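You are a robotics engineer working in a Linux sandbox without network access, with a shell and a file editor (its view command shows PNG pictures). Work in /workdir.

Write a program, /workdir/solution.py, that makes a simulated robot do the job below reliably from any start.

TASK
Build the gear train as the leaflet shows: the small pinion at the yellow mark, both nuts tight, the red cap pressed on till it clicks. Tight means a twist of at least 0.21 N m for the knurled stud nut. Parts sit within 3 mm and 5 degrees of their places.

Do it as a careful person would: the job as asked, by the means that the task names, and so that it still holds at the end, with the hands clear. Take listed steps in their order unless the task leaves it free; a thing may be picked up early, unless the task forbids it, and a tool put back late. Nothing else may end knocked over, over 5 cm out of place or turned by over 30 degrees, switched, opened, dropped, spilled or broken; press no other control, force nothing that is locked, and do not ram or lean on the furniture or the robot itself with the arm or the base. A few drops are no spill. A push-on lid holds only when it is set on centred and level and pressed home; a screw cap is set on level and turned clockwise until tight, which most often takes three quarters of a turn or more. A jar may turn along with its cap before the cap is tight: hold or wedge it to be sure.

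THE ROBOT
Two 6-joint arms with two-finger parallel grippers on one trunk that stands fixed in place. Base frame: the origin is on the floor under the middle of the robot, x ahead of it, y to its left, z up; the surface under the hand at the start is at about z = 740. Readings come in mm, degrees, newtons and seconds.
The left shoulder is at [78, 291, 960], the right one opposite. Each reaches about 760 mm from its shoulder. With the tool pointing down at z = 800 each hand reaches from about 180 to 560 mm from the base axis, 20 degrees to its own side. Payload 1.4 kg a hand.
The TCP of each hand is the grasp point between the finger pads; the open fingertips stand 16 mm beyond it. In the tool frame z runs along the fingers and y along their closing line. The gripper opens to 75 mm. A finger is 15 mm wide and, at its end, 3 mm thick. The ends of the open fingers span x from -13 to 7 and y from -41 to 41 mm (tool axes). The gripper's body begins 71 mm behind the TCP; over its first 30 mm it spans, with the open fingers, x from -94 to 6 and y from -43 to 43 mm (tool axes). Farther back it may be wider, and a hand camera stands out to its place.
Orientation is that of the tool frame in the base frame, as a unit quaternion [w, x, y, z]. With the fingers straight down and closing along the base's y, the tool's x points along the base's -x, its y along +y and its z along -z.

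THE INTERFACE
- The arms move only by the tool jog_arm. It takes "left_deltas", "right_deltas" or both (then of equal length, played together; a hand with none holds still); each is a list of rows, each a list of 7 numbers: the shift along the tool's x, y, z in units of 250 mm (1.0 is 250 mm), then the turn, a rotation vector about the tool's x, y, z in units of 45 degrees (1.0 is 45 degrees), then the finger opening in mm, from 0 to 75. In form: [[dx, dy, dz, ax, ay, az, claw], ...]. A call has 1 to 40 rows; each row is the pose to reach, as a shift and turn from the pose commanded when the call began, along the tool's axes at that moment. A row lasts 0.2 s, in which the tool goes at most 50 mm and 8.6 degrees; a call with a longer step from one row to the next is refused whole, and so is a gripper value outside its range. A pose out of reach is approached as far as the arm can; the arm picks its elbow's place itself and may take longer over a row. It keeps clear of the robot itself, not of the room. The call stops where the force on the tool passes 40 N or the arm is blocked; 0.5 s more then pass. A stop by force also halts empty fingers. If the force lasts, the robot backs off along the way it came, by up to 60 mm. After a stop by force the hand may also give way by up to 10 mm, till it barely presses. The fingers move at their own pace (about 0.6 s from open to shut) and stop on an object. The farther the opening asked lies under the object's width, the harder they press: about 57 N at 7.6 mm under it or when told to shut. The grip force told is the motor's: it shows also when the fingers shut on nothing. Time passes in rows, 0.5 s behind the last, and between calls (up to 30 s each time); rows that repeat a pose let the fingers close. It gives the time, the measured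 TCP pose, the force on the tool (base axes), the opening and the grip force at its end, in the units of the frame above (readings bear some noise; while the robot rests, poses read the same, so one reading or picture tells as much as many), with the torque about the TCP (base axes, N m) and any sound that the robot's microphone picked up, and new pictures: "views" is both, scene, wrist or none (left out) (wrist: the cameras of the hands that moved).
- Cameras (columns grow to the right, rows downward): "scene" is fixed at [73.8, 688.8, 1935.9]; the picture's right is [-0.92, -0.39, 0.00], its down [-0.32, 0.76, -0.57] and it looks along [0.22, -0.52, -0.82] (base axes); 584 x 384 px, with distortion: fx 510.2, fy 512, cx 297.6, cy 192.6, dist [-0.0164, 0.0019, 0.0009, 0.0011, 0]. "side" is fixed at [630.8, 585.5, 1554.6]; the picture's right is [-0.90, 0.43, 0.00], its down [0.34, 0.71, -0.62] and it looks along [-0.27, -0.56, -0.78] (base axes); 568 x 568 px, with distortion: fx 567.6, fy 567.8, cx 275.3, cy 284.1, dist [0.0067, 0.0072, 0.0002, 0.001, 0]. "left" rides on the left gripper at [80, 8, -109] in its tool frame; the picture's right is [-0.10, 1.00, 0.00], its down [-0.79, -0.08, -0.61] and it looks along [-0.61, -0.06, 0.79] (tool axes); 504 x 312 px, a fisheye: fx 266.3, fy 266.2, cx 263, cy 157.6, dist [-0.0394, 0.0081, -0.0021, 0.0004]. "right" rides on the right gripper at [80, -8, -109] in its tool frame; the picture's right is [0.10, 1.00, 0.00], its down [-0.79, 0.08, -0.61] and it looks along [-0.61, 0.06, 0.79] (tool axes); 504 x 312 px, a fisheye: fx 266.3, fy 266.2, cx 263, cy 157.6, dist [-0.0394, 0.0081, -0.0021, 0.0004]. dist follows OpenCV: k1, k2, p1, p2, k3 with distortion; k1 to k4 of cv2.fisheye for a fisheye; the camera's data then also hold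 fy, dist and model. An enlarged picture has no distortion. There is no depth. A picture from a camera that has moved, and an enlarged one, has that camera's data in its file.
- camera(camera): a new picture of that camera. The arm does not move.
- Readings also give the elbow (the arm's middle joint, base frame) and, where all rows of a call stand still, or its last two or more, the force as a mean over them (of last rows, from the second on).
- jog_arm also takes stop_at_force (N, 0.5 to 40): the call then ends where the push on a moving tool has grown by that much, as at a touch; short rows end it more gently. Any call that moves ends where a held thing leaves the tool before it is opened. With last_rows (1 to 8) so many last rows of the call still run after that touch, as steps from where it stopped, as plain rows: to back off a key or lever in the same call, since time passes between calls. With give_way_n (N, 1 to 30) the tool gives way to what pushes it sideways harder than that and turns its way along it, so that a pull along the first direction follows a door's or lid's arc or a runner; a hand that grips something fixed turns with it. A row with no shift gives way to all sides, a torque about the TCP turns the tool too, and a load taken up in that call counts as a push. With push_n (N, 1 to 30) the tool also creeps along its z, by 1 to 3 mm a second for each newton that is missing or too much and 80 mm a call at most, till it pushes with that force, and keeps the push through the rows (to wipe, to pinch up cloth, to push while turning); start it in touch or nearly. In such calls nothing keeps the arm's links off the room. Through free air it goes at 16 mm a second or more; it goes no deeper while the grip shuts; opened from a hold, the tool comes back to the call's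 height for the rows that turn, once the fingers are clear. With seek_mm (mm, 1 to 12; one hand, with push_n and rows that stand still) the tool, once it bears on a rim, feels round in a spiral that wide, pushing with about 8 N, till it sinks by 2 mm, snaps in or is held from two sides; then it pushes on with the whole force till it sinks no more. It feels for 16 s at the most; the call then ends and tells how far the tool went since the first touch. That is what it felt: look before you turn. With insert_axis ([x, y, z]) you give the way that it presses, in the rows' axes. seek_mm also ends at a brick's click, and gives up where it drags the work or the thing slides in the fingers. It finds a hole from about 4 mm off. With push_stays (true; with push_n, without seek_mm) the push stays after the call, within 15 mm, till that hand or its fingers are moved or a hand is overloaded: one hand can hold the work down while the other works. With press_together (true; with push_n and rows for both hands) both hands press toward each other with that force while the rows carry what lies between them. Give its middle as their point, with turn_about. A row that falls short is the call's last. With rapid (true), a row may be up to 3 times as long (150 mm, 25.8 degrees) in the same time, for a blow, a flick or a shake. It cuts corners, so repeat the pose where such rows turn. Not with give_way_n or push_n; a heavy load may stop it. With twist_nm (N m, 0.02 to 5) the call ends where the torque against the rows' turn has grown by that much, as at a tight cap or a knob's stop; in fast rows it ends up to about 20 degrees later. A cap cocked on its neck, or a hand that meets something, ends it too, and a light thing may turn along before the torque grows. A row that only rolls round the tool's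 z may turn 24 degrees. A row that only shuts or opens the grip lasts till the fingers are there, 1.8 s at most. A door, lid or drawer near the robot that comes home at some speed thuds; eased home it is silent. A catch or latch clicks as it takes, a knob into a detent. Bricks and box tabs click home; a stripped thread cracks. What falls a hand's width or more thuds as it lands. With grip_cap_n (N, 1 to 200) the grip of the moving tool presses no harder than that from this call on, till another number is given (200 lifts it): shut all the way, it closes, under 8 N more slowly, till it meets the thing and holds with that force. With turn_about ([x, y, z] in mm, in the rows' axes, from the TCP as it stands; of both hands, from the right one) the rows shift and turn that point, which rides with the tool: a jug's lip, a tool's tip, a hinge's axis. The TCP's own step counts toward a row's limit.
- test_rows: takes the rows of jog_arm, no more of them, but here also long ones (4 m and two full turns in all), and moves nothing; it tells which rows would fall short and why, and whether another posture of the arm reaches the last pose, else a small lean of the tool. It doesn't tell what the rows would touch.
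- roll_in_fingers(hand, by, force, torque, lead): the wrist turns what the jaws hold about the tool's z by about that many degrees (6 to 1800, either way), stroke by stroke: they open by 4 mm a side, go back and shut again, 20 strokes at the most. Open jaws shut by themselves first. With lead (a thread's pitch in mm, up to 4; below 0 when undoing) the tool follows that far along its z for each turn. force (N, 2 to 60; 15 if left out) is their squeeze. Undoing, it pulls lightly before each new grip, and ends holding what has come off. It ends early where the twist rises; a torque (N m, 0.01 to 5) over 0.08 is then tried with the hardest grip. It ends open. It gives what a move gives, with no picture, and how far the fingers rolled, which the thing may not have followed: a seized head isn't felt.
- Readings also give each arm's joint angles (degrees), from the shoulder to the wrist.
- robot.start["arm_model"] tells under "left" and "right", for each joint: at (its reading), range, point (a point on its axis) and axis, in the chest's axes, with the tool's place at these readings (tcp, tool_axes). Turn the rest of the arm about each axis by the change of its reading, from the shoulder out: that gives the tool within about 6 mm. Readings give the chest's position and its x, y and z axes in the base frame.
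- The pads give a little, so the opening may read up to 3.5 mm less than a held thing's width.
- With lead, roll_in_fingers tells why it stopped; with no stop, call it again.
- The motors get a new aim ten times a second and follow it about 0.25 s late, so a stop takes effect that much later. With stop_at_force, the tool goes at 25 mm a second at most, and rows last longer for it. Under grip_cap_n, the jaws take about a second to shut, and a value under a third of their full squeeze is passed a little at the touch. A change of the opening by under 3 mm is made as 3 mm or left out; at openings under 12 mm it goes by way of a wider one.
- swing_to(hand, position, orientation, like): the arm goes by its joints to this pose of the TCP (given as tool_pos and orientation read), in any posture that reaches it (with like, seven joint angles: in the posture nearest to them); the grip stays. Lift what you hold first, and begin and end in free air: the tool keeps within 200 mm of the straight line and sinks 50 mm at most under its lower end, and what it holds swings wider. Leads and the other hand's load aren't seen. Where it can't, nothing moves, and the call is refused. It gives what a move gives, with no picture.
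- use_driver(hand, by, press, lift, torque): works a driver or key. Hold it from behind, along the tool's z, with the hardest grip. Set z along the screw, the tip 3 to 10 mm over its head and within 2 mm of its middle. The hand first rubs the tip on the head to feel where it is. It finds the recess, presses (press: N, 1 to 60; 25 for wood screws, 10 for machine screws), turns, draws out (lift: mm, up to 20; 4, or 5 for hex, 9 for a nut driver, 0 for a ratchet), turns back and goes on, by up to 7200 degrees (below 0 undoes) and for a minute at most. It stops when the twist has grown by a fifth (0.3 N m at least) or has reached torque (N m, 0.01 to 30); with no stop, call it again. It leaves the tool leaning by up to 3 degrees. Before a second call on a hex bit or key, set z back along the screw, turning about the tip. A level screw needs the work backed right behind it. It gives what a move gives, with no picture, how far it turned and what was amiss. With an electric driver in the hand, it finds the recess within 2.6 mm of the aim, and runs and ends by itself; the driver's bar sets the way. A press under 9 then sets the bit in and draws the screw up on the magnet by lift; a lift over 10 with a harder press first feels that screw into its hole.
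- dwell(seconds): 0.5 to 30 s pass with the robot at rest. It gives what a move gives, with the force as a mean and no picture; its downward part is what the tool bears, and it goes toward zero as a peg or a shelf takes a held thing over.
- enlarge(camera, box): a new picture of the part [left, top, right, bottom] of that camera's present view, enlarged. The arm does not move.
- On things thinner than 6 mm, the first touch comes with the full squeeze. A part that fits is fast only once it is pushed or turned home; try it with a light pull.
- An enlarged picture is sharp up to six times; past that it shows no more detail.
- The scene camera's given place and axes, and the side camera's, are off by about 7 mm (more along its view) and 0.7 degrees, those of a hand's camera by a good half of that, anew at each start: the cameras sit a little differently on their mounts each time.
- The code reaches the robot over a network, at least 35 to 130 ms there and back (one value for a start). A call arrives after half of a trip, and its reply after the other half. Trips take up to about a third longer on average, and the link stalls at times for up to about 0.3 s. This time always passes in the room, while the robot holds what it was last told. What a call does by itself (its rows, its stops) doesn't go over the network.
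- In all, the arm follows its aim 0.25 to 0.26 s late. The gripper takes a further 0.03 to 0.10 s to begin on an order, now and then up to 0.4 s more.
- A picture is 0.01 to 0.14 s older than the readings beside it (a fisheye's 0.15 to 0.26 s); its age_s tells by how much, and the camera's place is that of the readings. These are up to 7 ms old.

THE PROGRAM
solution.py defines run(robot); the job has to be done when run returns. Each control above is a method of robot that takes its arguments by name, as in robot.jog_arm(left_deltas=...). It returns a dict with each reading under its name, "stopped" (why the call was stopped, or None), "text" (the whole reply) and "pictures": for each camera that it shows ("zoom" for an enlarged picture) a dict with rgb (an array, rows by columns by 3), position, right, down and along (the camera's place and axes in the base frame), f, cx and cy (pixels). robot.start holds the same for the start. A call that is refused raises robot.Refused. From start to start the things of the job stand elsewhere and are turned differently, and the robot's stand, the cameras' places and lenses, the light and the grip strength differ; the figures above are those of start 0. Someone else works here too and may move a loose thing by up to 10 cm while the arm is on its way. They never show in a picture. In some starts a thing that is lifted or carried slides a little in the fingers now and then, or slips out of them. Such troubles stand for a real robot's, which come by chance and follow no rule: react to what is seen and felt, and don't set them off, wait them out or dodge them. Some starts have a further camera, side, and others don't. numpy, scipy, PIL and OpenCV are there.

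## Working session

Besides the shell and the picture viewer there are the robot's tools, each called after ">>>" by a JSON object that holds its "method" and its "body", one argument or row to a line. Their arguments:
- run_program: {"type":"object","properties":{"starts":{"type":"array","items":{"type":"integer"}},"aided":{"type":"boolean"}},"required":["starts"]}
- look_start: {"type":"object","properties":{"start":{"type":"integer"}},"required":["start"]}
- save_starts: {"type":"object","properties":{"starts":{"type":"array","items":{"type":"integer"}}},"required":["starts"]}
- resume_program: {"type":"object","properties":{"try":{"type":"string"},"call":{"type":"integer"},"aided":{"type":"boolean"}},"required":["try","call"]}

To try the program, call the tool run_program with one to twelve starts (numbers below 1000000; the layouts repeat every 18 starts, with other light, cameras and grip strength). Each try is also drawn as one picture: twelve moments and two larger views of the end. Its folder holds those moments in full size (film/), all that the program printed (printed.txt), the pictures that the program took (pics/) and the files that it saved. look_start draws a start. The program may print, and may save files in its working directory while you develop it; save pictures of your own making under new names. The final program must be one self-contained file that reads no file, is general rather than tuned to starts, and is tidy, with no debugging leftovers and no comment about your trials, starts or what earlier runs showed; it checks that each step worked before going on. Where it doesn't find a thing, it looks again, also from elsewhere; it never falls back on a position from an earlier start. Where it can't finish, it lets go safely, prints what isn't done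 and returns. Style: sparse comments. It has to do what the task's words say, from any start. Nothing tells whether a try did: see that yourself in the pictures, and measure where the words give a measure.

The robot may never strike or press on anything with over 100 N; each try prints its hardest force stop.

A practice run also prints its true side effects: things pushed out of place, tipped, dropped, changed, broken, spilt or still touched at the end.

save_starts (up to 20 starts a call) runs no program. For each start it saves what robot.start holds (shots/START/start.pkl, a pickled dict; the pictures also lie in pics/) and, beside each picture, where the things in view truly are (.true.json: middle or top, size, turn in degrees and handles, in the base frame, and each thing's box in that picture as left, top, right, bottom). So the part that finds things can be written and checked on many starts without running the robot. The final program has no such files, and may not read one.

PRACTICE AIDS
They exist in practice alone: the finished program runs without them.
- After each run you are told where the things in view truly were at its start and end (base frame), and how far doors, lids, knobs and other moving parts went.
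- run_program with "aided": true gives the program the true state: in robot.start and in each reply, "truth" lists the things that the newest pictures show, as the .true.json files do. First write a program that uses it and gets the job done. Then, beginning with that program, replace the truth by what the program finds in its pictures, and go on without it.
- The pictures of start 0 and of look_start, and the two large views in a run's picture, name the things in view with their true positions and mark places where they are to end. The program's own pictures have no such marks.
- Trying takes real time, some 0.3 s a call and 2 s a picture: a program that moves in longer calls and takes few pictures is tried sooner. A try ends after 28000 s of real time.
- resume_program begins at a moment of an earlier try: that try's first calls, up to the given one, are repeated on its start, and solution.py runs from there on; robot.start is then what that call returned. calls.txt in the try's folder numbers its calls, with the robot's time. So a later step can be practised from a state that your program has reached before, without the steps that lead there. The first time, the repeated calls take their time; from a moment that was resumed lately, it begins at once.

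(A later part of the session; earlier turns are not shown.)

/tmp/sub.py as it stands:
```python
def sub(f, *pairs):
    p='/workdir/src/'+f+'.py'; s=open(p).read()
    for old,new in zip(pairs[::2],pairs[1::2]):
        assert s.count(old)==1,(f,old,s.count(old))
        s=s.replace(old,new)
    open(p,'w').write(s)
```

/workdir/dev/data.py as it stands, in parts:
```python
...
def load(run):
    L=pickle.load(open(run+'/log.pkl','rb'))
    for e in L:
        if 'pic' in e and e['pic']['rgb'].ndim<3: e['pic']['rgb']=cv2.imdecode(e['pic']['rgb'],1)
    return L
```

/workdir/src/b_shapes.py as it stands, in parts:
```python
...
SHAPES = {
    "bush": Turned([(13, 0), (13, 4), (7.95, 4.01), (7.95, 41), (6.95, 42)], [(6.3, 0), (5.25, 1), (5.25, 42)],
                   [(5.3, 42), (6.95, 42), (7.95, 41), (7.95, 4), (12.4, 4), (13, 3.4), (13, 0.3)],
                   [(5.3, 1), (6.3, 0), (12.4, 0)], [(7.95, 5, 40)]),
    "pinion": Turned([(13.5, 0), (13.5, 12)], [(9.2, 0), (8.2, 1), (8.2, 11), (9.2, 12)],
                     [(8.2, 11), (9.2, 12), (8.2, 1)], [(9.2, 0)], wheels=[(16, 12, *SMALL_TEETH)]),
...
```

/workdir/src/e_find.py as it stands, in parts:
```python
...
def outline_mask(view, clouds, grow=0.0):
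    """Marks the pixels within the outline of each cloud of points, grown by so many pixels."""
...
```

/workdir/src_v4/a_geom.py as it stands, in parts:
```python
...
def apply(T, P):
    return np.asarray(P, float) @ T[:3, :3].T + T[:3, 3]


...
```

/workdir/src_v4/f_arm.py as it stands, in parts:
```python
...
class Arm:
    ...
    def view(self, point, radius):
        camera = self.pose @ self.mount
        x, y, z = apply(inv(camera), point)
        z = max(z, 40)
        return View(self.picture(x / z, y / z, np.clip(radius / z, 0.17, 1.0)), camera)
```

```bash
cd /workdir && ls && ls src dev | head -150 && wc -l src/* && cat src/h_bench.py
```

```text
build.py
dev
pics
runs
shots
solution.py
src
src_v1
src_v2
src_v3
src_v4
start0
dev:
ba.py
ba0.py
base.py
cal.pkl
cal0.py
cal1.py
data.py
det0.pkl
det1.pkl
e1.py
e2.py
e3.py
e4.py
e5.py
e6.py
e7.py
e8.py
ex2.py
ex3.py
ex4.py
ex5.py
ex6.py
ex7.py
final_v1.py
fing.pkl
fit0.py
hooks.py
kin.py
lib.py
mount.pkl
obs.pkl
parts.pkl
plates2.pkl
sheet.py
show.py
sub.py
sweeps.pkl
t1.py
t10.py
t11.py
t12.py
t13.py
t14.py
t15.py
t16.py
t17.py
t2.py
t20.py
t21.py
t22.py
t23.py
t24.py
t3.py
t30.py
t31.py
t32.py
t33.py
t34.py
t4.py
t40.py
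t41.py
t42.py
t43.py
t44.py
t45.py
t46.py
t47.py
t48.py
t49.py
t5.py
t50.py
t51.py
t52.py
t53.py
t54.py
t55.py
t56.py
t57.py
t58.py
t59.py
t6.py
t60.py
t61.py
t62.py
t63.py
t64.pkl
t64.py
t65.py
t66.py
t67.pkl
t67.py
t7.py
t8.py
t9.py
x1.py
x10.py
x11.py
x12.py
x2.py
x3.py
x4.py
x5.py
x6.py
x7.py
x8.py
x9.py

src:
a_geom.py
b_shapes.py
c_vision.py
d_calib.py
e_find.py
f_arm.py
g_plan.py
h_bench.py
i_planner.py
j_hands.py
k_job.py
   132 src/a_geom.py
   211 src/b_shapes.py
   176 src/c_vision.py
    77 src/d_calib.py
   264 src/e_find.py
   219 src/f_arm.py
   143 src/g_plan.py
   333 src/h_bench.py
   136 src/i_planner.py
   204 src/j_hands.py
   222 src/k_job.py
  2117 total


# ---------------------------------------------------------------- what lies on the table

STEPS = [("bush", 1, 0), ("bush", 0, 0), ("bush", -1, 0), ("pinion", 1, 4), ("short spacer", -1, 4),
         ("double gear", 0, 4), ("long spacer", 1, 16), ("brass gear", -1, 17), ("tie bar", 0, 42),
         ("nut", 1, 52), ("nut", -1, 52), ("cap", 0, 52)]
GREY, DARK = ((-0.7, 9), (-9, -0.03), (0.06, 9)), ((-9, -0.1), (-9, 0.01), (0.02, 9))
TINTS = {"bush": ((-9, 9), (0.0, 0.4), (-9, 0.1)), "pinion": GREY, "double gear": GREY, "nut": GREY,
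         "short spacer": DARK, "long spacer": DARK, "brass gear": ((-0.5, 9), (-0.15, 0.07), (-9, 0.04)),
         "tie bar": ((-0.5, 9), (0.06, 0.6), (-9, 0.04)), "cap": ((-9, 9), (0.35, 9), (-9, 9))}


def looks_like(view, name, T):
    colour = tint(view, SHAPES[name], T)
    return all(low < c < high for c, (low, high) in zip(colour, TINTS[name]))


def mistaken(view, name, T, hiders, merit):
    """Whether a fit of this merit shows something else: the other spacer, or a thing that is not red enough."""
    twin = {"short spacer": "long spacer", "long spacer": "short spacer"}.get(name)
    if twin:
        shifts = (0, SHAPES[name].height - SHAPES[twin].height)
        return any(fit_tumbled(view, twin, T @ frame(UP * d), hiders, 10)[0] > merit + 0.03 for d in shifts)
    least = {"cap": 0.35, "bush": 0.02, "tie bar": 0.02}.get(name, -9)
    redness = np.log(view.light[..., 0] / view.light[..., 1])
    within = outline_mask(view, [apply(T, SHAPES[name].skin)])
    return not within.any() or np.median(redness[within]) < np.median(redness) + least


def refine(view, name, T, sigma, hiders, prior):
    shape = SHAPES[name]
    sigma = [*sigma[:2], 10 if shape.period else 0.01, *sigma[2:]]
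    fit = Fit([view], shape, T, sigma, [2, 1.2, 0.8, 0.5][name != "tie bar":], hiders, prior=prior)
    if name != "double gear":
        return fit
    # Its two wheels repeat together only every 90 degrees.
    return max((Fit([view], shape, spun(fit.pose, a * DEG), sigma, [0.8, 0.5], hiders) for a in range(0, 90, 10)),
               key=lambda f: f.support)


def fit_standing(view, name, guess, hiders, reach):
    """Fits an upright part near a guess; gives the sweep's score and the fit."""
    shape = SHAPES[name]
    spins = [a * DEG + f for a in range(-6, 7, 2) for f in (0, np.pi)] if name == "tie bar" else turns(shape)
    poses = [spun(raised(guess, dz), a) for a in spins for dz in (-3, 0, 3)]
    score, T, shift = sweep(view, shape, poses, reach, hiders)
    T = slide(view, T, shift, UP, UP * shape.height * 0.7)
    return score, refine(view, name, T, [0.7, 0.7, 20, 20, 2.5], hiders, frame([*T[:2, 3], guess[2, 3]], T[:3, :3]))


def fit_on_stud(view, name, seat, hiders, highest):
    """Fits a part that is somewhere on its stud; gives the sweep's score and the fit."""
    poses = [spun(raised(seat, h), a) for h in np.arange(0, highest, 2.0) for a in turns(SHAPES[name])]
    score, T, shift = sweep(view, SHAPES[name], poses, 2, hiders)
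    start = slide(view, T, shift, UP, UP * SHAPES[name].height * 0.7)
    return score, refine(view, name, start, [1.5, 1.5, 0.7, 0.7, 6], hiders, T)


class Part:
    """rise is how far above its seat the part is, if it is on its stud."""
    rise, fastened = None, False

    def __init__(self, name, pose, score=0.0, lost=False):
        self.name, self.kind, self.shape = name, KINDS[name], SHAPES[name]
        self.pose, self.score, self.lost = pose, score, lost

    @property
    def place(self):
        return self.pose[:3, 3]

    @property
    def middle(self):
        return middle_of(self.shape, self.pose)

    @property
    def fallen(self):
        return lean(self.pose) > 45 * DEG

    @property
    def seated(self):
        return self.rise is not None and self.rise <= (3.0 if self.name == "cap" else 1.8)

    def covers(self, other):
        x, y, _ = apply(inv(self.pose), other.place)
        if isinstance(self.shape, Bar):
            return np.hypot(max(abs(x) - 54, 0), y) < 22
        return np.hypot(x, y) < self.shape.radius + 10


class Bench:
    """The two arms and all that they have seen. Fitted parts have their poses in the plate's frame."""

    def __init__(self, robot):
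        self.leaflet, self.stand = frame([900, 0, TABLE]), stand_blocks(frame([470, 0, TABLE]), 400)
        self.arms = [Arm(robot, "left", self.stand), Arm(robot, "right", self.stand)]
        self.plate, self.plate_lost = None, False
        self.loose, self.fitted, self.glimpses, self.attempts = [], [], [], []

    def blocks(self, without=None):
        return [PLATFORM] + self.stand + self.work_blocks(without)

    def work_blocks(self, without=None):
        blocks = [b for p in self.loose if p is not without for b in blocks_of(p.kind, p.pose)]
        if self.plate is not None:
            blocks.append(block(self.plate, Plate.half, 0, Plate.level))
            blocks += [block(self.plate @ frame([0, 52 * k, 0]), (0, 0), 5, Plate.level + top)
                       for k, top in Plate.studs.items()]
            blocks += [b for p in self.fitted if p is not without for b in blocks_of(p.kind, self.plate @ p.pose)]
        return blocks

    def around(self, part, spot):
        """The things that may hide some of a loose part at a spot."""
        near = [(p.shape, p.pose) for p in self.loose if p is not part and not p.lost and norm(p.place - spot) < 100]
        return near + [(Plate(self.fitted), self.plate)] * int(self.over_plate(spot, 40))

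    def over_plate(self, p, margin):
        return (np.abs(apply(inv(self.plate), p)[..., :2]) < np.add(Plate.half, margin)).all(-1)

    def park(self, arm):
        rest = frame([300, 400 * arm.side, 950], tool_axes(0, 10 * DEG))
        if norm(arm.pose[:3, 3] - rest[:3, 3]) > 30:
            arm.go(*arm.way_to(rest), rest)

    def use(self, arm):
        self.park(self.arms[arm is self.arms[0]])
        arm.resync()

    def viewpoint(self, arm, spot, distance, yaw, least_slant):
        """A tool pose from which the camera sees the spot clear of the fingers."""
        skin, blocks = hand_points(arm.side, 75), self.blocks()
        for swing, far, slant in product((0, 30, -30, 60, -60), (1.0, 1.15, 1.3, 1.5), range(least_slant, 50, 5)):
            R = tool_axes(bearing(arm, spot) + (yaw + swing) * DEG, (slant - 7) * DEG)
            T = frame(spot - R @ (arm.mount[:3, 3] + far * distance * unit(arm.mount[:3, :3] @ [0, -0.58, 1])), R)
            if (T[2, 3] > CRUISE - 10 and not out_of_sight(T @ arm.mount, spot)
                    and np.isfinite(pose_cost(arm, T, skin, blocks, 15, 20))):
                return T
        return None

    def face(self, arm, spot, distance, yaw=0.0, slant=10):
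        T = self.viewpoint(arm, spot, distance, yaw, slant)
        if T is None:
            return False
        self.use(arm)
        try:
            arm.settle(T)
        except Setback:
            if arm.reply["stopped"]:
                raise
            return False
        return True

    def look(self, arm, spot, distance, radius, yaw=0.0, slant=10):
        return arm.view(spot, radius) if self.face(arm, spot, distance, yaw, slant) else None

    def arms_for(self, spot):
        return sorted(self.arms, key=lambda arm: -arm.side * spot[1])

    def find_cameras(self):
        for arm in self.arms:
            for k in range(4):
                mount, support = fit_fingers(arm.picture(0, -0.1, 0.4), arm.mount, arm.opening)
                say("fingers", arm.name, support, mount[:3, 3] - arm.mount[:3, 3])  # DEV
                if support > 0.8:
                    arm.mount = mount
                    break
                self.face(arm, np.array([300 + 50 * k, 300 * arm.side, TABLE]), 260)
        return True

    def sight_plate(self, arm, view):
        """Fits the plate, wherever it lies in the picture, and adds that to the arm's calibration."""
        patch = green_patch(view)
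        if patch is None or patch[2] < 9000:
            return False
        guesses = [frame(patch[0], rot(2, patch[1] + a * DEG)) for a in (-90, 90)]
        fits = (fit_plate([view], T, self.fitted, [arm.fingers], arm.pose, 18) for T in guesses)
        fit = max(fits, key=lambda f: f.support)
        log_fit("plate", fit.pose, support=fit.support)  # DEV
        say("plate", arm.name, fit.support, fit.count, fit.pose[:3, 3], turn_of(fit.pose) / DEG)  # DEV
        if fit.support < 0.55 or fit.count < 120:
            return False
        if self.plate_lost:
            self.plate = upright(raised(fit.pose, Plate.level - fit.pose[2, 3]))
        else:
            arm.calibration.add(arm.q, inv(arm.pose) @ fit.pose, fit.information)
            self.plate = calibrate([a.calibration for a in self.arms], fit.pose)
            self.stand[:] = stand_blocks(frame([self.plate[0, 3] + 140, 0, TABLE]), 400)
            self.glimpses.append((arm, arm.q, view))
        return True

    def find_plate(self):
        for x, y, side in ((400, 0, 0), (400, 0, 1), (330, 150, 0), (330, -150, 1), (520, 100, 0), (520, -100, 1)):
            arm = self.arms[side]
            view = self.look(arm, np.array([x, y, Plate.level]), 380, 300)
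            patch = view and green_patch(view)
            if patch and patch[2] > 5000:
                view = self.look(arm, patch[0], 320, 170)
                if view and self.sight_plate(arm, view):
                    return True
        return False

    def find_plate_again(self):
        self.plate_lost = not self.find_plate()
        if self.plate_lost:
            raise Setback("the green plate was not found")

    def calibrate_arms(self):
        for arm in self.arms:
            for yaw, slant, distance in ((-40, 15, 290), (40, 15, 290), (0, 40, 260), (0, 10, 260),
                                         (-20, 30, 320), (20, 30, 320), (0, 25, 360), (60, 25, 300), (-60, 25, 300)):
                if len(arm.calibration.sightings) < 4 + (arm is self.arms[0]):
                    view = self.look(arm, self.plate[:3, 3], distance, 160, yaw, slant)
                    view and self.sight_plate(arm, view)
            say("calibrated", arm.name, len(arm.calibration.sightings), arm.calibration.x[:6], self.plate[:2, 3], heading(self.plate[:, 0]) / DEG)  # DEV
        return all(len(arm.calibration.sightings) >= 3 for arm in self.arms)

    def find_leaflet(self):
        for arm, q, view in self.glimpses:
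            view.camera = arm.calibration.true_pose(q) @ arm.mount
        score, T = leaflet_in([view for _, _, view in self.glimpses])
        say("leaflet", score, apply(T, [96, 0, 0]), heading(T[:, 0]) / DEG)  # DEV
        if score > 0.05:
            self.leaflet, self.stand[:] = T, stand_blocks(T, 215)

    def wanted(self):
        names = [name for name, _, _ in STEPS[len(self.fitted):]]
        return {name: names.count(name) for name in names}

    def spot_parts(self, arm, view, names):
        found = []
        for score, name, T in parts_in(view, [arm.fingers], names):
            part = Part(name, T, score)
            known = any(f.name == name and f.covers(part) for f in found)
            if not known and not self.over_plate(part.place, 5) and looks_like(view, name, T):
                found.append(part)
        return found

    def survey(self, shift=0.0):
        """Looks over the table and keeps the best sighting at each place, large parts first; tells if all are there."""
        found, kept, wanted = [], [], self.wanted()
        rows = np.linspace(260, self.plate[0, 3] + 170, 3)
        for arm in self.arms[::-1]:
            for x, y in [(x, 120) for x in rows] + [(x, 370) for x in rows[::-1]]:
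                view = self.look(arm, np.array([x + shift, (y + shift) * arm.side, TABLE]), 290, 190)
                if view:
                    found += self.spot_parts(arm, view, wanted)
        for part in sorted(found, key=lambda p: -p.score - 0.1 * (p.shape.radius > 30 and p.score > 0.135)):
            if part.score > 0.11 and wanted[part.name] and not any(p.covers(part) or part.covers(p) for p in kept):
                kept.append(part)
                wanted[part.name] -= 1
        self.loose = kept + [Part(name, self.plate, lost=True) for name, count in wanted.items() for _ in range(count)]
        log_survey(self, found)  # DEV
        return not any(wanted.values())

    def known_shapes(self, arm):
        """Clouds of points whose outlines cover all that is known to be in a picture."""
        parts = [apply(p.pose, p.shape.skin) for p in self.loose if not p.lost]
        on_plate = [apply(p.pose, p.shape.skin) for p in self.fitted]
        on_plate += [np.vstack([ring(5, z, (0, 52 * k))[:, :3] for z in (0, top)]) for k, top in Plate.studs.items()]
        on_plate.append(list(product((-Plate.mark[0], Plate.mark[0]), Plate.mark[1:3], (0,))))
        hand = hand_points(arm.side, arm.opening)
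        fingers = [apply(arm.pose, hand[(hand[:, 1] * s > 0) & (hand[:, 2] > -50)]) for s in (-1, 1)]
        leaflet = apply(self.leaflet, [(x, y, z) for x, z in ((-10, 0), (100, 0), (100, 200)) for y in (-225, 225)])
        return parts + [apply(self.plate, P) for P in on_plate] + fingers + [leaflet]

    def may_lie(self, shape, T, slack):
        """Whether a part could lie at a pose: neither afloat, nor sunk in, nor where another one is."""
        skin, core = apply(T, shape.skin), apply(T, 0.6 * shape.skin + UP * 0.2 * shape.height)
        floor = np.where(self.over_plate(skin, -slack), Plate.level, TABLE)
        others = [(p.shape, p.pose) for p in self.loose if not p.lost]
        others += [(p.shape, self.plate @ p.pose) for p in self.fitted]
        return ((skin[:, 2] > floor - slack).all() and headroom(skin, self.work_blocks(), 4) < slack
                and all(norm(middle_of(s, V) - middle_of(shape, T)) > 9 and s.inside(apply(inv(V), core)).mean() < 0.25
                        for s, V in others))

    def examine(self, arm, part, spot):
        """Zooms in on a spot and fits the lost part there; gives the merit of the fit and the pose."""
        shape = part.shape
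        view = arm.view(spot, max(shape.radius, shape.height / 2) + 20)
        pixel = view.project(spot)
        levels = [z for z in Plate.level + np.arange(0, 65, 16) if self.over_plate(view.on_level(pixel, z + 10), 12)]
        levels += [TABLE] * int(not levels or not self.over_plate(view.on_level(pixel, TABLE + 10), -10))
        hiders = [arm.fingers] + self.around(part, spot)
        merit, T = fit_anyhow(view, part.name, pixel, levels, hiders, partial(self.may_lie, shape))
        log_fit(part.name, T, merit=merit, what="lost", spot=spot, scene=scene_of(self))  # DEV
        say("  examine", part.name, merit, middle_of(shape, T), lean(T) / DEG)  # DEV
        return merit * (merit < 0.58 or not mistaken(view, part.name, T, hiders, merit)), T

    def clear_views(self, arm, part, T, yaw):
        """Arms and yaws for a close look at a part, those from which least of it is hidden first."""
        spot, options = middle_of(part.shape, T), []
        for other, turned in product((arm, self.arms[arm is self.arms[0]]), yaw + np.array([30, -30, 70, -70])):
            V = self.viewpoint(other, spot, 170, turned, 0)
            if V is not None:
                share = hidden(apply(T, part.shape.skin), (V @ other.mount)[:3, 3], self.around(part, spot)).mean()
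                options.append((share + 0.02 * len(options), other, turned))
        return [option[1:] for option in sorted(options, key=lambda option: option[0])]

    def search(self, arm, view, part, yaw):
        """Examines whatever in the picture may be the lost part, the likeliest from close by; tells if it is there."""
        standing = [f for f in self.spot_parts(arm, view, [part.name])
                    if not any(p.covers(f) for p in self.loose if not p.lost)]
        spots, leads = [f.middle for f in standing if f.score > 0.14], []
        for pixel in odd_patches(view, min(part.shape.radius, 40), self.plate, self.known_shapes(arm))[:7]:
            high = view.on_level(pixel, Plate.level + 15)
            spots.append(high if self.over_plate(high, 5) else view.on_level(pixel, TABLE + 10))
        for spot in spots:
            if all(merit < 1 for merit, _ in leads) and (arm.sees(spot) or self.face(arm, spot, 230, yaw, 0)):
                leads.append(self.examine(arm, part, spot))
        for merit, T in sorted(leads, key=lambda lead: -lead[0])[:2]:
            for other, turned in self.clear_views(arm, part, T, yaw)[:2]:
                if merit > 0.58 and self.face(other, middle_of(part.shape, T), 170, turned, 0):
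                    merit, T = self.examine(other, part, middle_of(part.shape, T))
                    if merit > (0.72 if part.name == "nut" else 0.85):
                        part.pose, part.lost = T, False
                        return True
        return False

    def find_again(self, part, yaw):
        """Looks for a part that is no longer where it was, first round that place and then everywhere."""
        last = np.r_[part.place[:2], TABLE]
        grid = [np.array([x, y, TABLE]) for x in np.linspace(260, self.plate[0, 3] + 190, 3)
                for y in range(-500, 501, 200)]
        spots = [(last, yaw), (last, yaw + 40)] + [(p, yaw) for p in sorted(grid, key=lambda p: norm(p - last))]
        for spot, turned in spots:
            for arm in self.arms_for(spot):
                view = self.look(arm, spot, 260, 170, turned, 0)
                view and log_fit(part.name, part.pose, what="wide", scene=scene_of(self))  # DEV
                if view and self.search(arm, view, part, yaw):
                    return True
                if view:
                    break
        return False
```

```bash
cd /workdir && cat dev/t67.py dev/t59.py dev/sub.py && grep -n "def tint" -A16 src/*.py && grep -n "def outline_mask" -A12 src/*.py && cat build.py
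```

```text
from t64 import *
def job2(run):
    out=[];L=raw(run)
    C=np.r_[[t['centre'] for t in L[0]['truth'] if 'quad' in t['name']][0][:2],0] if L[0]['kind']=='start' and L[0].get('truth') else None
    for e in L:
        if e['kind']!='zoom': continue
        for name,T,m in e['fits']:
            if m.get('what')=='lost' and m['merit']>0.58 and 'scene' in m:
                sh=SHAPES[name]
                if C is None:
                    if '040' not in run: continue
                    err=999
                else:
                    G=lambda t:np.array(t['centre'])-C+np.r_[m['scene']['plate'][:2,3],0]
                    err=min([norm(G(t)-middle_of(sh,T)) for t in e['truth'] or [] if NAME.get(t['name'])==name] or [999])
                v=view_of(e);c=np.log(v.light)@[[0,1,0],[1,-1,-1],[0,0,1]];w=outline_mask(v,[apply(T,sh.skin)])
                if w.any(): out.append((run[-14:],e['n'],name,m['merit'],err,np.median(c[w],0)-np.median(c,(0,1)),np.percentile(c[w],25,axis=0)-np.median(c,(0,1)),lean(T)/DEG))
    return out
if __name__=='__main__':
    with Pool(2) as p: R=[l for o in p.imap(job2,[r for n in (24,25,26,27,33,35,36,40) for r in runs(n)]) for l in o]
    pickle.dump(R,open('t67.pkl','wb'))
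    for name in sorted({r[2] for r in R}):
        T=[r for r in R if r[2]==name and r[4]<11];F=[r for r in R if r[2]==name and r[4]>=20 and r[3]>(0.68 if name=='nut' else 0.78)]
        if not T: continue
        C=np.array([r[5] for r in T]);print(name,len(T),C.min(0),C.max(0))
        for r in F: print('     F',r[0],r[1],'%.2f e%.0f'%(r[3],r[4]),r[5])
    print('true nuts');
    for r in R:
        if r[2]=='nut' and r[4]<11: print('%.2f'%r[3],r[5],int(r[7]),end=' | ')
from lib import *
import base64
exec(open('/workdir/dev/hooks.py').read().split('def restore')[1].split('def log_start')[0].join(['def restore','']));LAST={}
def load_job(run,n):
    class R: start={}
    return restore(R,base64.b64encode(open('/workdir/runs/%s/state_%d.pkl'%(run,n),'rb').read()))
if __name__=='__main__':
    run=sys.argv[1];b,m=load_job(run,int(sys.argv[2]));part=m['part'];part.lost=True
    Z={e['n']:e for e in raw('/workdir/runs/'+run) if e['kind']=='zoom'};ims=[];ns=[int(a) for a in sys.argv[3:]]
    for n in ns:
        e=Z[n];v=view_of(e);spot=v.on_level(v.size/2,Plate.level+15);t0=time.time()
        if not b.over_plate(spot,5): spot=v.on_level(v.size/2,TABLE+10)
        merit,T=b.examine(FakeArm(e,[e]),part,spot)
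        print(n,'%.2f'%merit,apply(inv(b.plate),middle_of(part.shape,T)),T[:3,2],'%.1fs'%(time.time()-t0))
        ims.append(draw(v,[(part.shape,T,[(Fingers(e['opening']),e['tool'])]+b.around(part,spot))],1.25))
    sheet(ims,'/workdir/pics/a.png',3,labels=ns)
def sub(f, *pairs):
    p='/workdir/src/'+f+'.py'; s=open(p).read()
    for old,new in zip(pairs[::2],pairs[1::2]):
        assert s.count(old)==1,(f,old,s.count(old))
        s=s.replace(old,new)
    open(p,'w').write(s)
src/e_find.py:32:def tint(view, shape, T):
src/e_find.py-33-    """Brightness, redness and blueness of a part's top against what is around it, and the surround's own blueness."""
src/e_find.py-34-    a = np.linspace(0, 2 * np.pi, 24, endpoint=False)
src/e_find.py-35-    circle = np.c_[np.cos(a), np.sin(a), 0 * a]
src/e_find.py-36-    if isinstance(shape, Bar):
src/e_find.py-37-        top, around = circle * [44, 10, 0] + UP * 10, circle * [95, 45, 0]
src/e_find.py-38-    else:
src/e_find.py-39-        top = circle * (shape.outer[-1, 0] + shape.bore[-1, 0]) / 2 + UP * shape.height
src/e_find.py-40-        around = circle * (shape.radius + 22) + UP * shape.height / 2
src/e_find.py-41-    colours = (np.log(view.sample(view.project(apply(T, P))[None], 0.7)[0]) for P in (top, around))
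src/e_find.py-42-    own, rest = (np.median(c @ [[0, 1, 0], [1, -1, -1], [0, 0, 1]], 0) for c in colours)
src/e_find.py-43-    return np.r_[own - rest, rest[2], rest[1]]
src/e_find.py-44-
src/e_find.py-45-
src/e_find.py-46-def parts_in(view, hiders, kinds):
src/e_find.py-47-    """Upright parts in a picture, as (score, kind, pose)."""
src/e_find.py-48-    spots, found = round_spots(view), []
src/e_find.py:66:def outline_mask(view, clouds, grow=0.0):
src/e_find.py-67-    """Marks the pixels within the outline of each cloud of points, grown by so many pixels."""
src/e_find.py-68-    mask = np.zeros(view.rgb.shape[:2], np.uint8)
src/e_find.py-69-    for P in clouds:
src/e_find.py-70-        if (apply(inv(view.camera), P)[:, 2] > 10).all():
src/e_find.py-71-            cv2.fillConvexPoly(mask, cv2.convexHull(view.project(P).astype(np.int32)), 1)
src/e_find.py-72-    return cv2.distanceTransform(1 - mask, cv2.DIST_L2, 3) <= grow
src/e_find.py-73-
src/e_find.py-74-
src/e_find.py-75-def odd_patches(view, size, plate, known):
src/e_find.py-76-    """Pixels at which the colour stands out from the table or the plate and no known thing is, clearest first."""
src/e_find.py-77-    scale = view.pixels_per_mm(view.on_level(view.size / 2, TABLE))
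src/e_find.py-78-    colour = np.log(cv2.GaussianBlur(view.light, (0, 0), 1.5) - 12)
import glob,sys
final='final' in sys.argv
src=''.join(open(f).read() for f in sorted(glob.glob('/workdir/src/*.py')))
if final:
    src=''.join(l for l in src.splitlines(True) if not l.rstrip().endswith('# DEV'))
else:
    src+='\n\n'+open('/workdir/dev/hooks.py').read()
    for a in sys.argv[1:]: src+='\n\n'+(open(a).read() if a.endswith('.py') else 'STATE = %r'%__import__('base64').b64encode(open(a,'rb').read()))
    src+='''

_run = run
def run(robot):
    try: _run(robot)
    except Exception:
        import traceback; say(traceback.format_exc()); print('CRASH', traceback.format_exc()[-300:])
    finally: log_save()
'''
open('/workdir/solution.py','w').write(src);compile(src,'solution.py','exec');print(len(src.splitlines()),'lines')
```

```bash
cd /workdir/dev && python - <<'E'
from sub import sub
sub('h_bench','''    """Whether a fit of this merit shows something else: the other spacer, or a thing that is not red enough."""''',
'''    """Whether a fit of this merit shows something else: the other spacer, or a thing of another colour."""''',
'''    least = {"cap": 0.35, "bush": 0.02, "tie bar": 0.02}.get(name, -9)
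    redness = np.log(view.light[..., 0] / view.light[..., 1])
    within = outline_mask(view, [apply(T, SHAPES[name].skin)])
    return not within.any() or np.median(redness[within]) < np.median(redness) + least
''','''    least = {"cap": (-9, 0.35, -9), "bush": (-9, 0.02, -9), "tie bar": (-9, 0.02, -9), "nut": (-0.45, -0.25, 0.03)}
    colour, within = np.log(view.light) @ TO_TINT, outline_mask(view, [apply(T, SHAPES[name].skin)])
    return not within.any() or any(np.median(colour[within], 0) - np.median(colour, (0, 1)) < least.get(name, -9))
''')
sub('e_find','np.median(c @ [[0, 1, 0], [1, -1, -1], [0, 0, 1]], 0)','np.median(c @ TO_TINT, 0)')
E
sed -n 1,32p ../src/e_find.py; python - <<'E'
import pickle,numpy as np
R=pickle.load(open('/workdir/dev/t67.pkl','rb'))
lo=np.array([-0.45,-0.25,0.03])
T=[r for r in R if r[2]=='nut' and r[4]<11];F=[r for r in R if r[2]=='nut' and r[4]>=20]
print(len(T),sum((r[5]<lo).any() for r in T),len(F),sum((r[5]<lo).any() for r in F))
for r in F:
    if not (r[5]<lo).any(): print(r[:6])
E
```

```text
# ---------------------------------------------------------------- finding parts

def round_spots(view, level=TABLE + 22, scale=1.4):
    """Pixels at which level circles of a bore's size show, best first."""
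    corners = view.on_level(np.array([[0, 0], [0, 1], [1, 0], [1, 1]]) * view.size, level)[:, :2]
    low, high = np.maximum(corners.min(0), [130, -600]), np.minimum(corners.max(0), [790, 600])
    if (high - low < 30).any():
        return []
    x, y = np.meshgrid(*(np.arange(a, b, 1 / scale) for a, b in zip(low, high)))
    pixels = view.project(np.dstack([x, y, x * 0 + level]))
    flat = np.log(view.sample(pixels, 0.5 * view.pixels_per_mm([*(low + high) / 2, level]) / scale))
    gx, gy = (cv2.Sobel(flat, cv2.CV_32F, 1 - k, k) / 8 for k in (0, 1))
    xx, xy, yy = (gx * gx).sum(2), (gx * gy).sum(2), (gy * gy).sum(2)
    damp = view.shows(pixels) / (xx + yy + 0.04 ** 2)
    a, b = ((xx - yy) * damp).astype(np.float32), (2 * xy * damp).astype(np.float32)
    u, v = np.meshgrid(*[np.arange(-16, 17) / scale] * 2)
    angle, score = 2 * np.arctan2(v, u), 0
    for radius in (5.6, 8.4):
        band = np.exp(-0.5 * ((np.hypot(u, v) - radius) / 0.7) ** 2)
        match = sum(cv2.filter2D(m, -1, band * f(angle) / band.sum()) for m, f in ((a, np.cos), (b, np.sin)))
        score = np.maximum(score, match)
    peaks = (score > 0.2) & (score >= cv2.dilate(score, np.ones((9, 9))))
    return pixels[peaks][np.argsort(-score[peaks])][:45]


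def turns(shape, yaw=0.0):
    return yaw + (np.arange(4) / 4 * shape.pitch if shape.pitch else np.zeros(1))


def tint(view, shape, T):
51 0 33 32
('ns/040_start14', 282, 'nut', np.float64(0.6737746375875541), 999, array([-0.27193356,  0.00651479,  0.04009795]))
```

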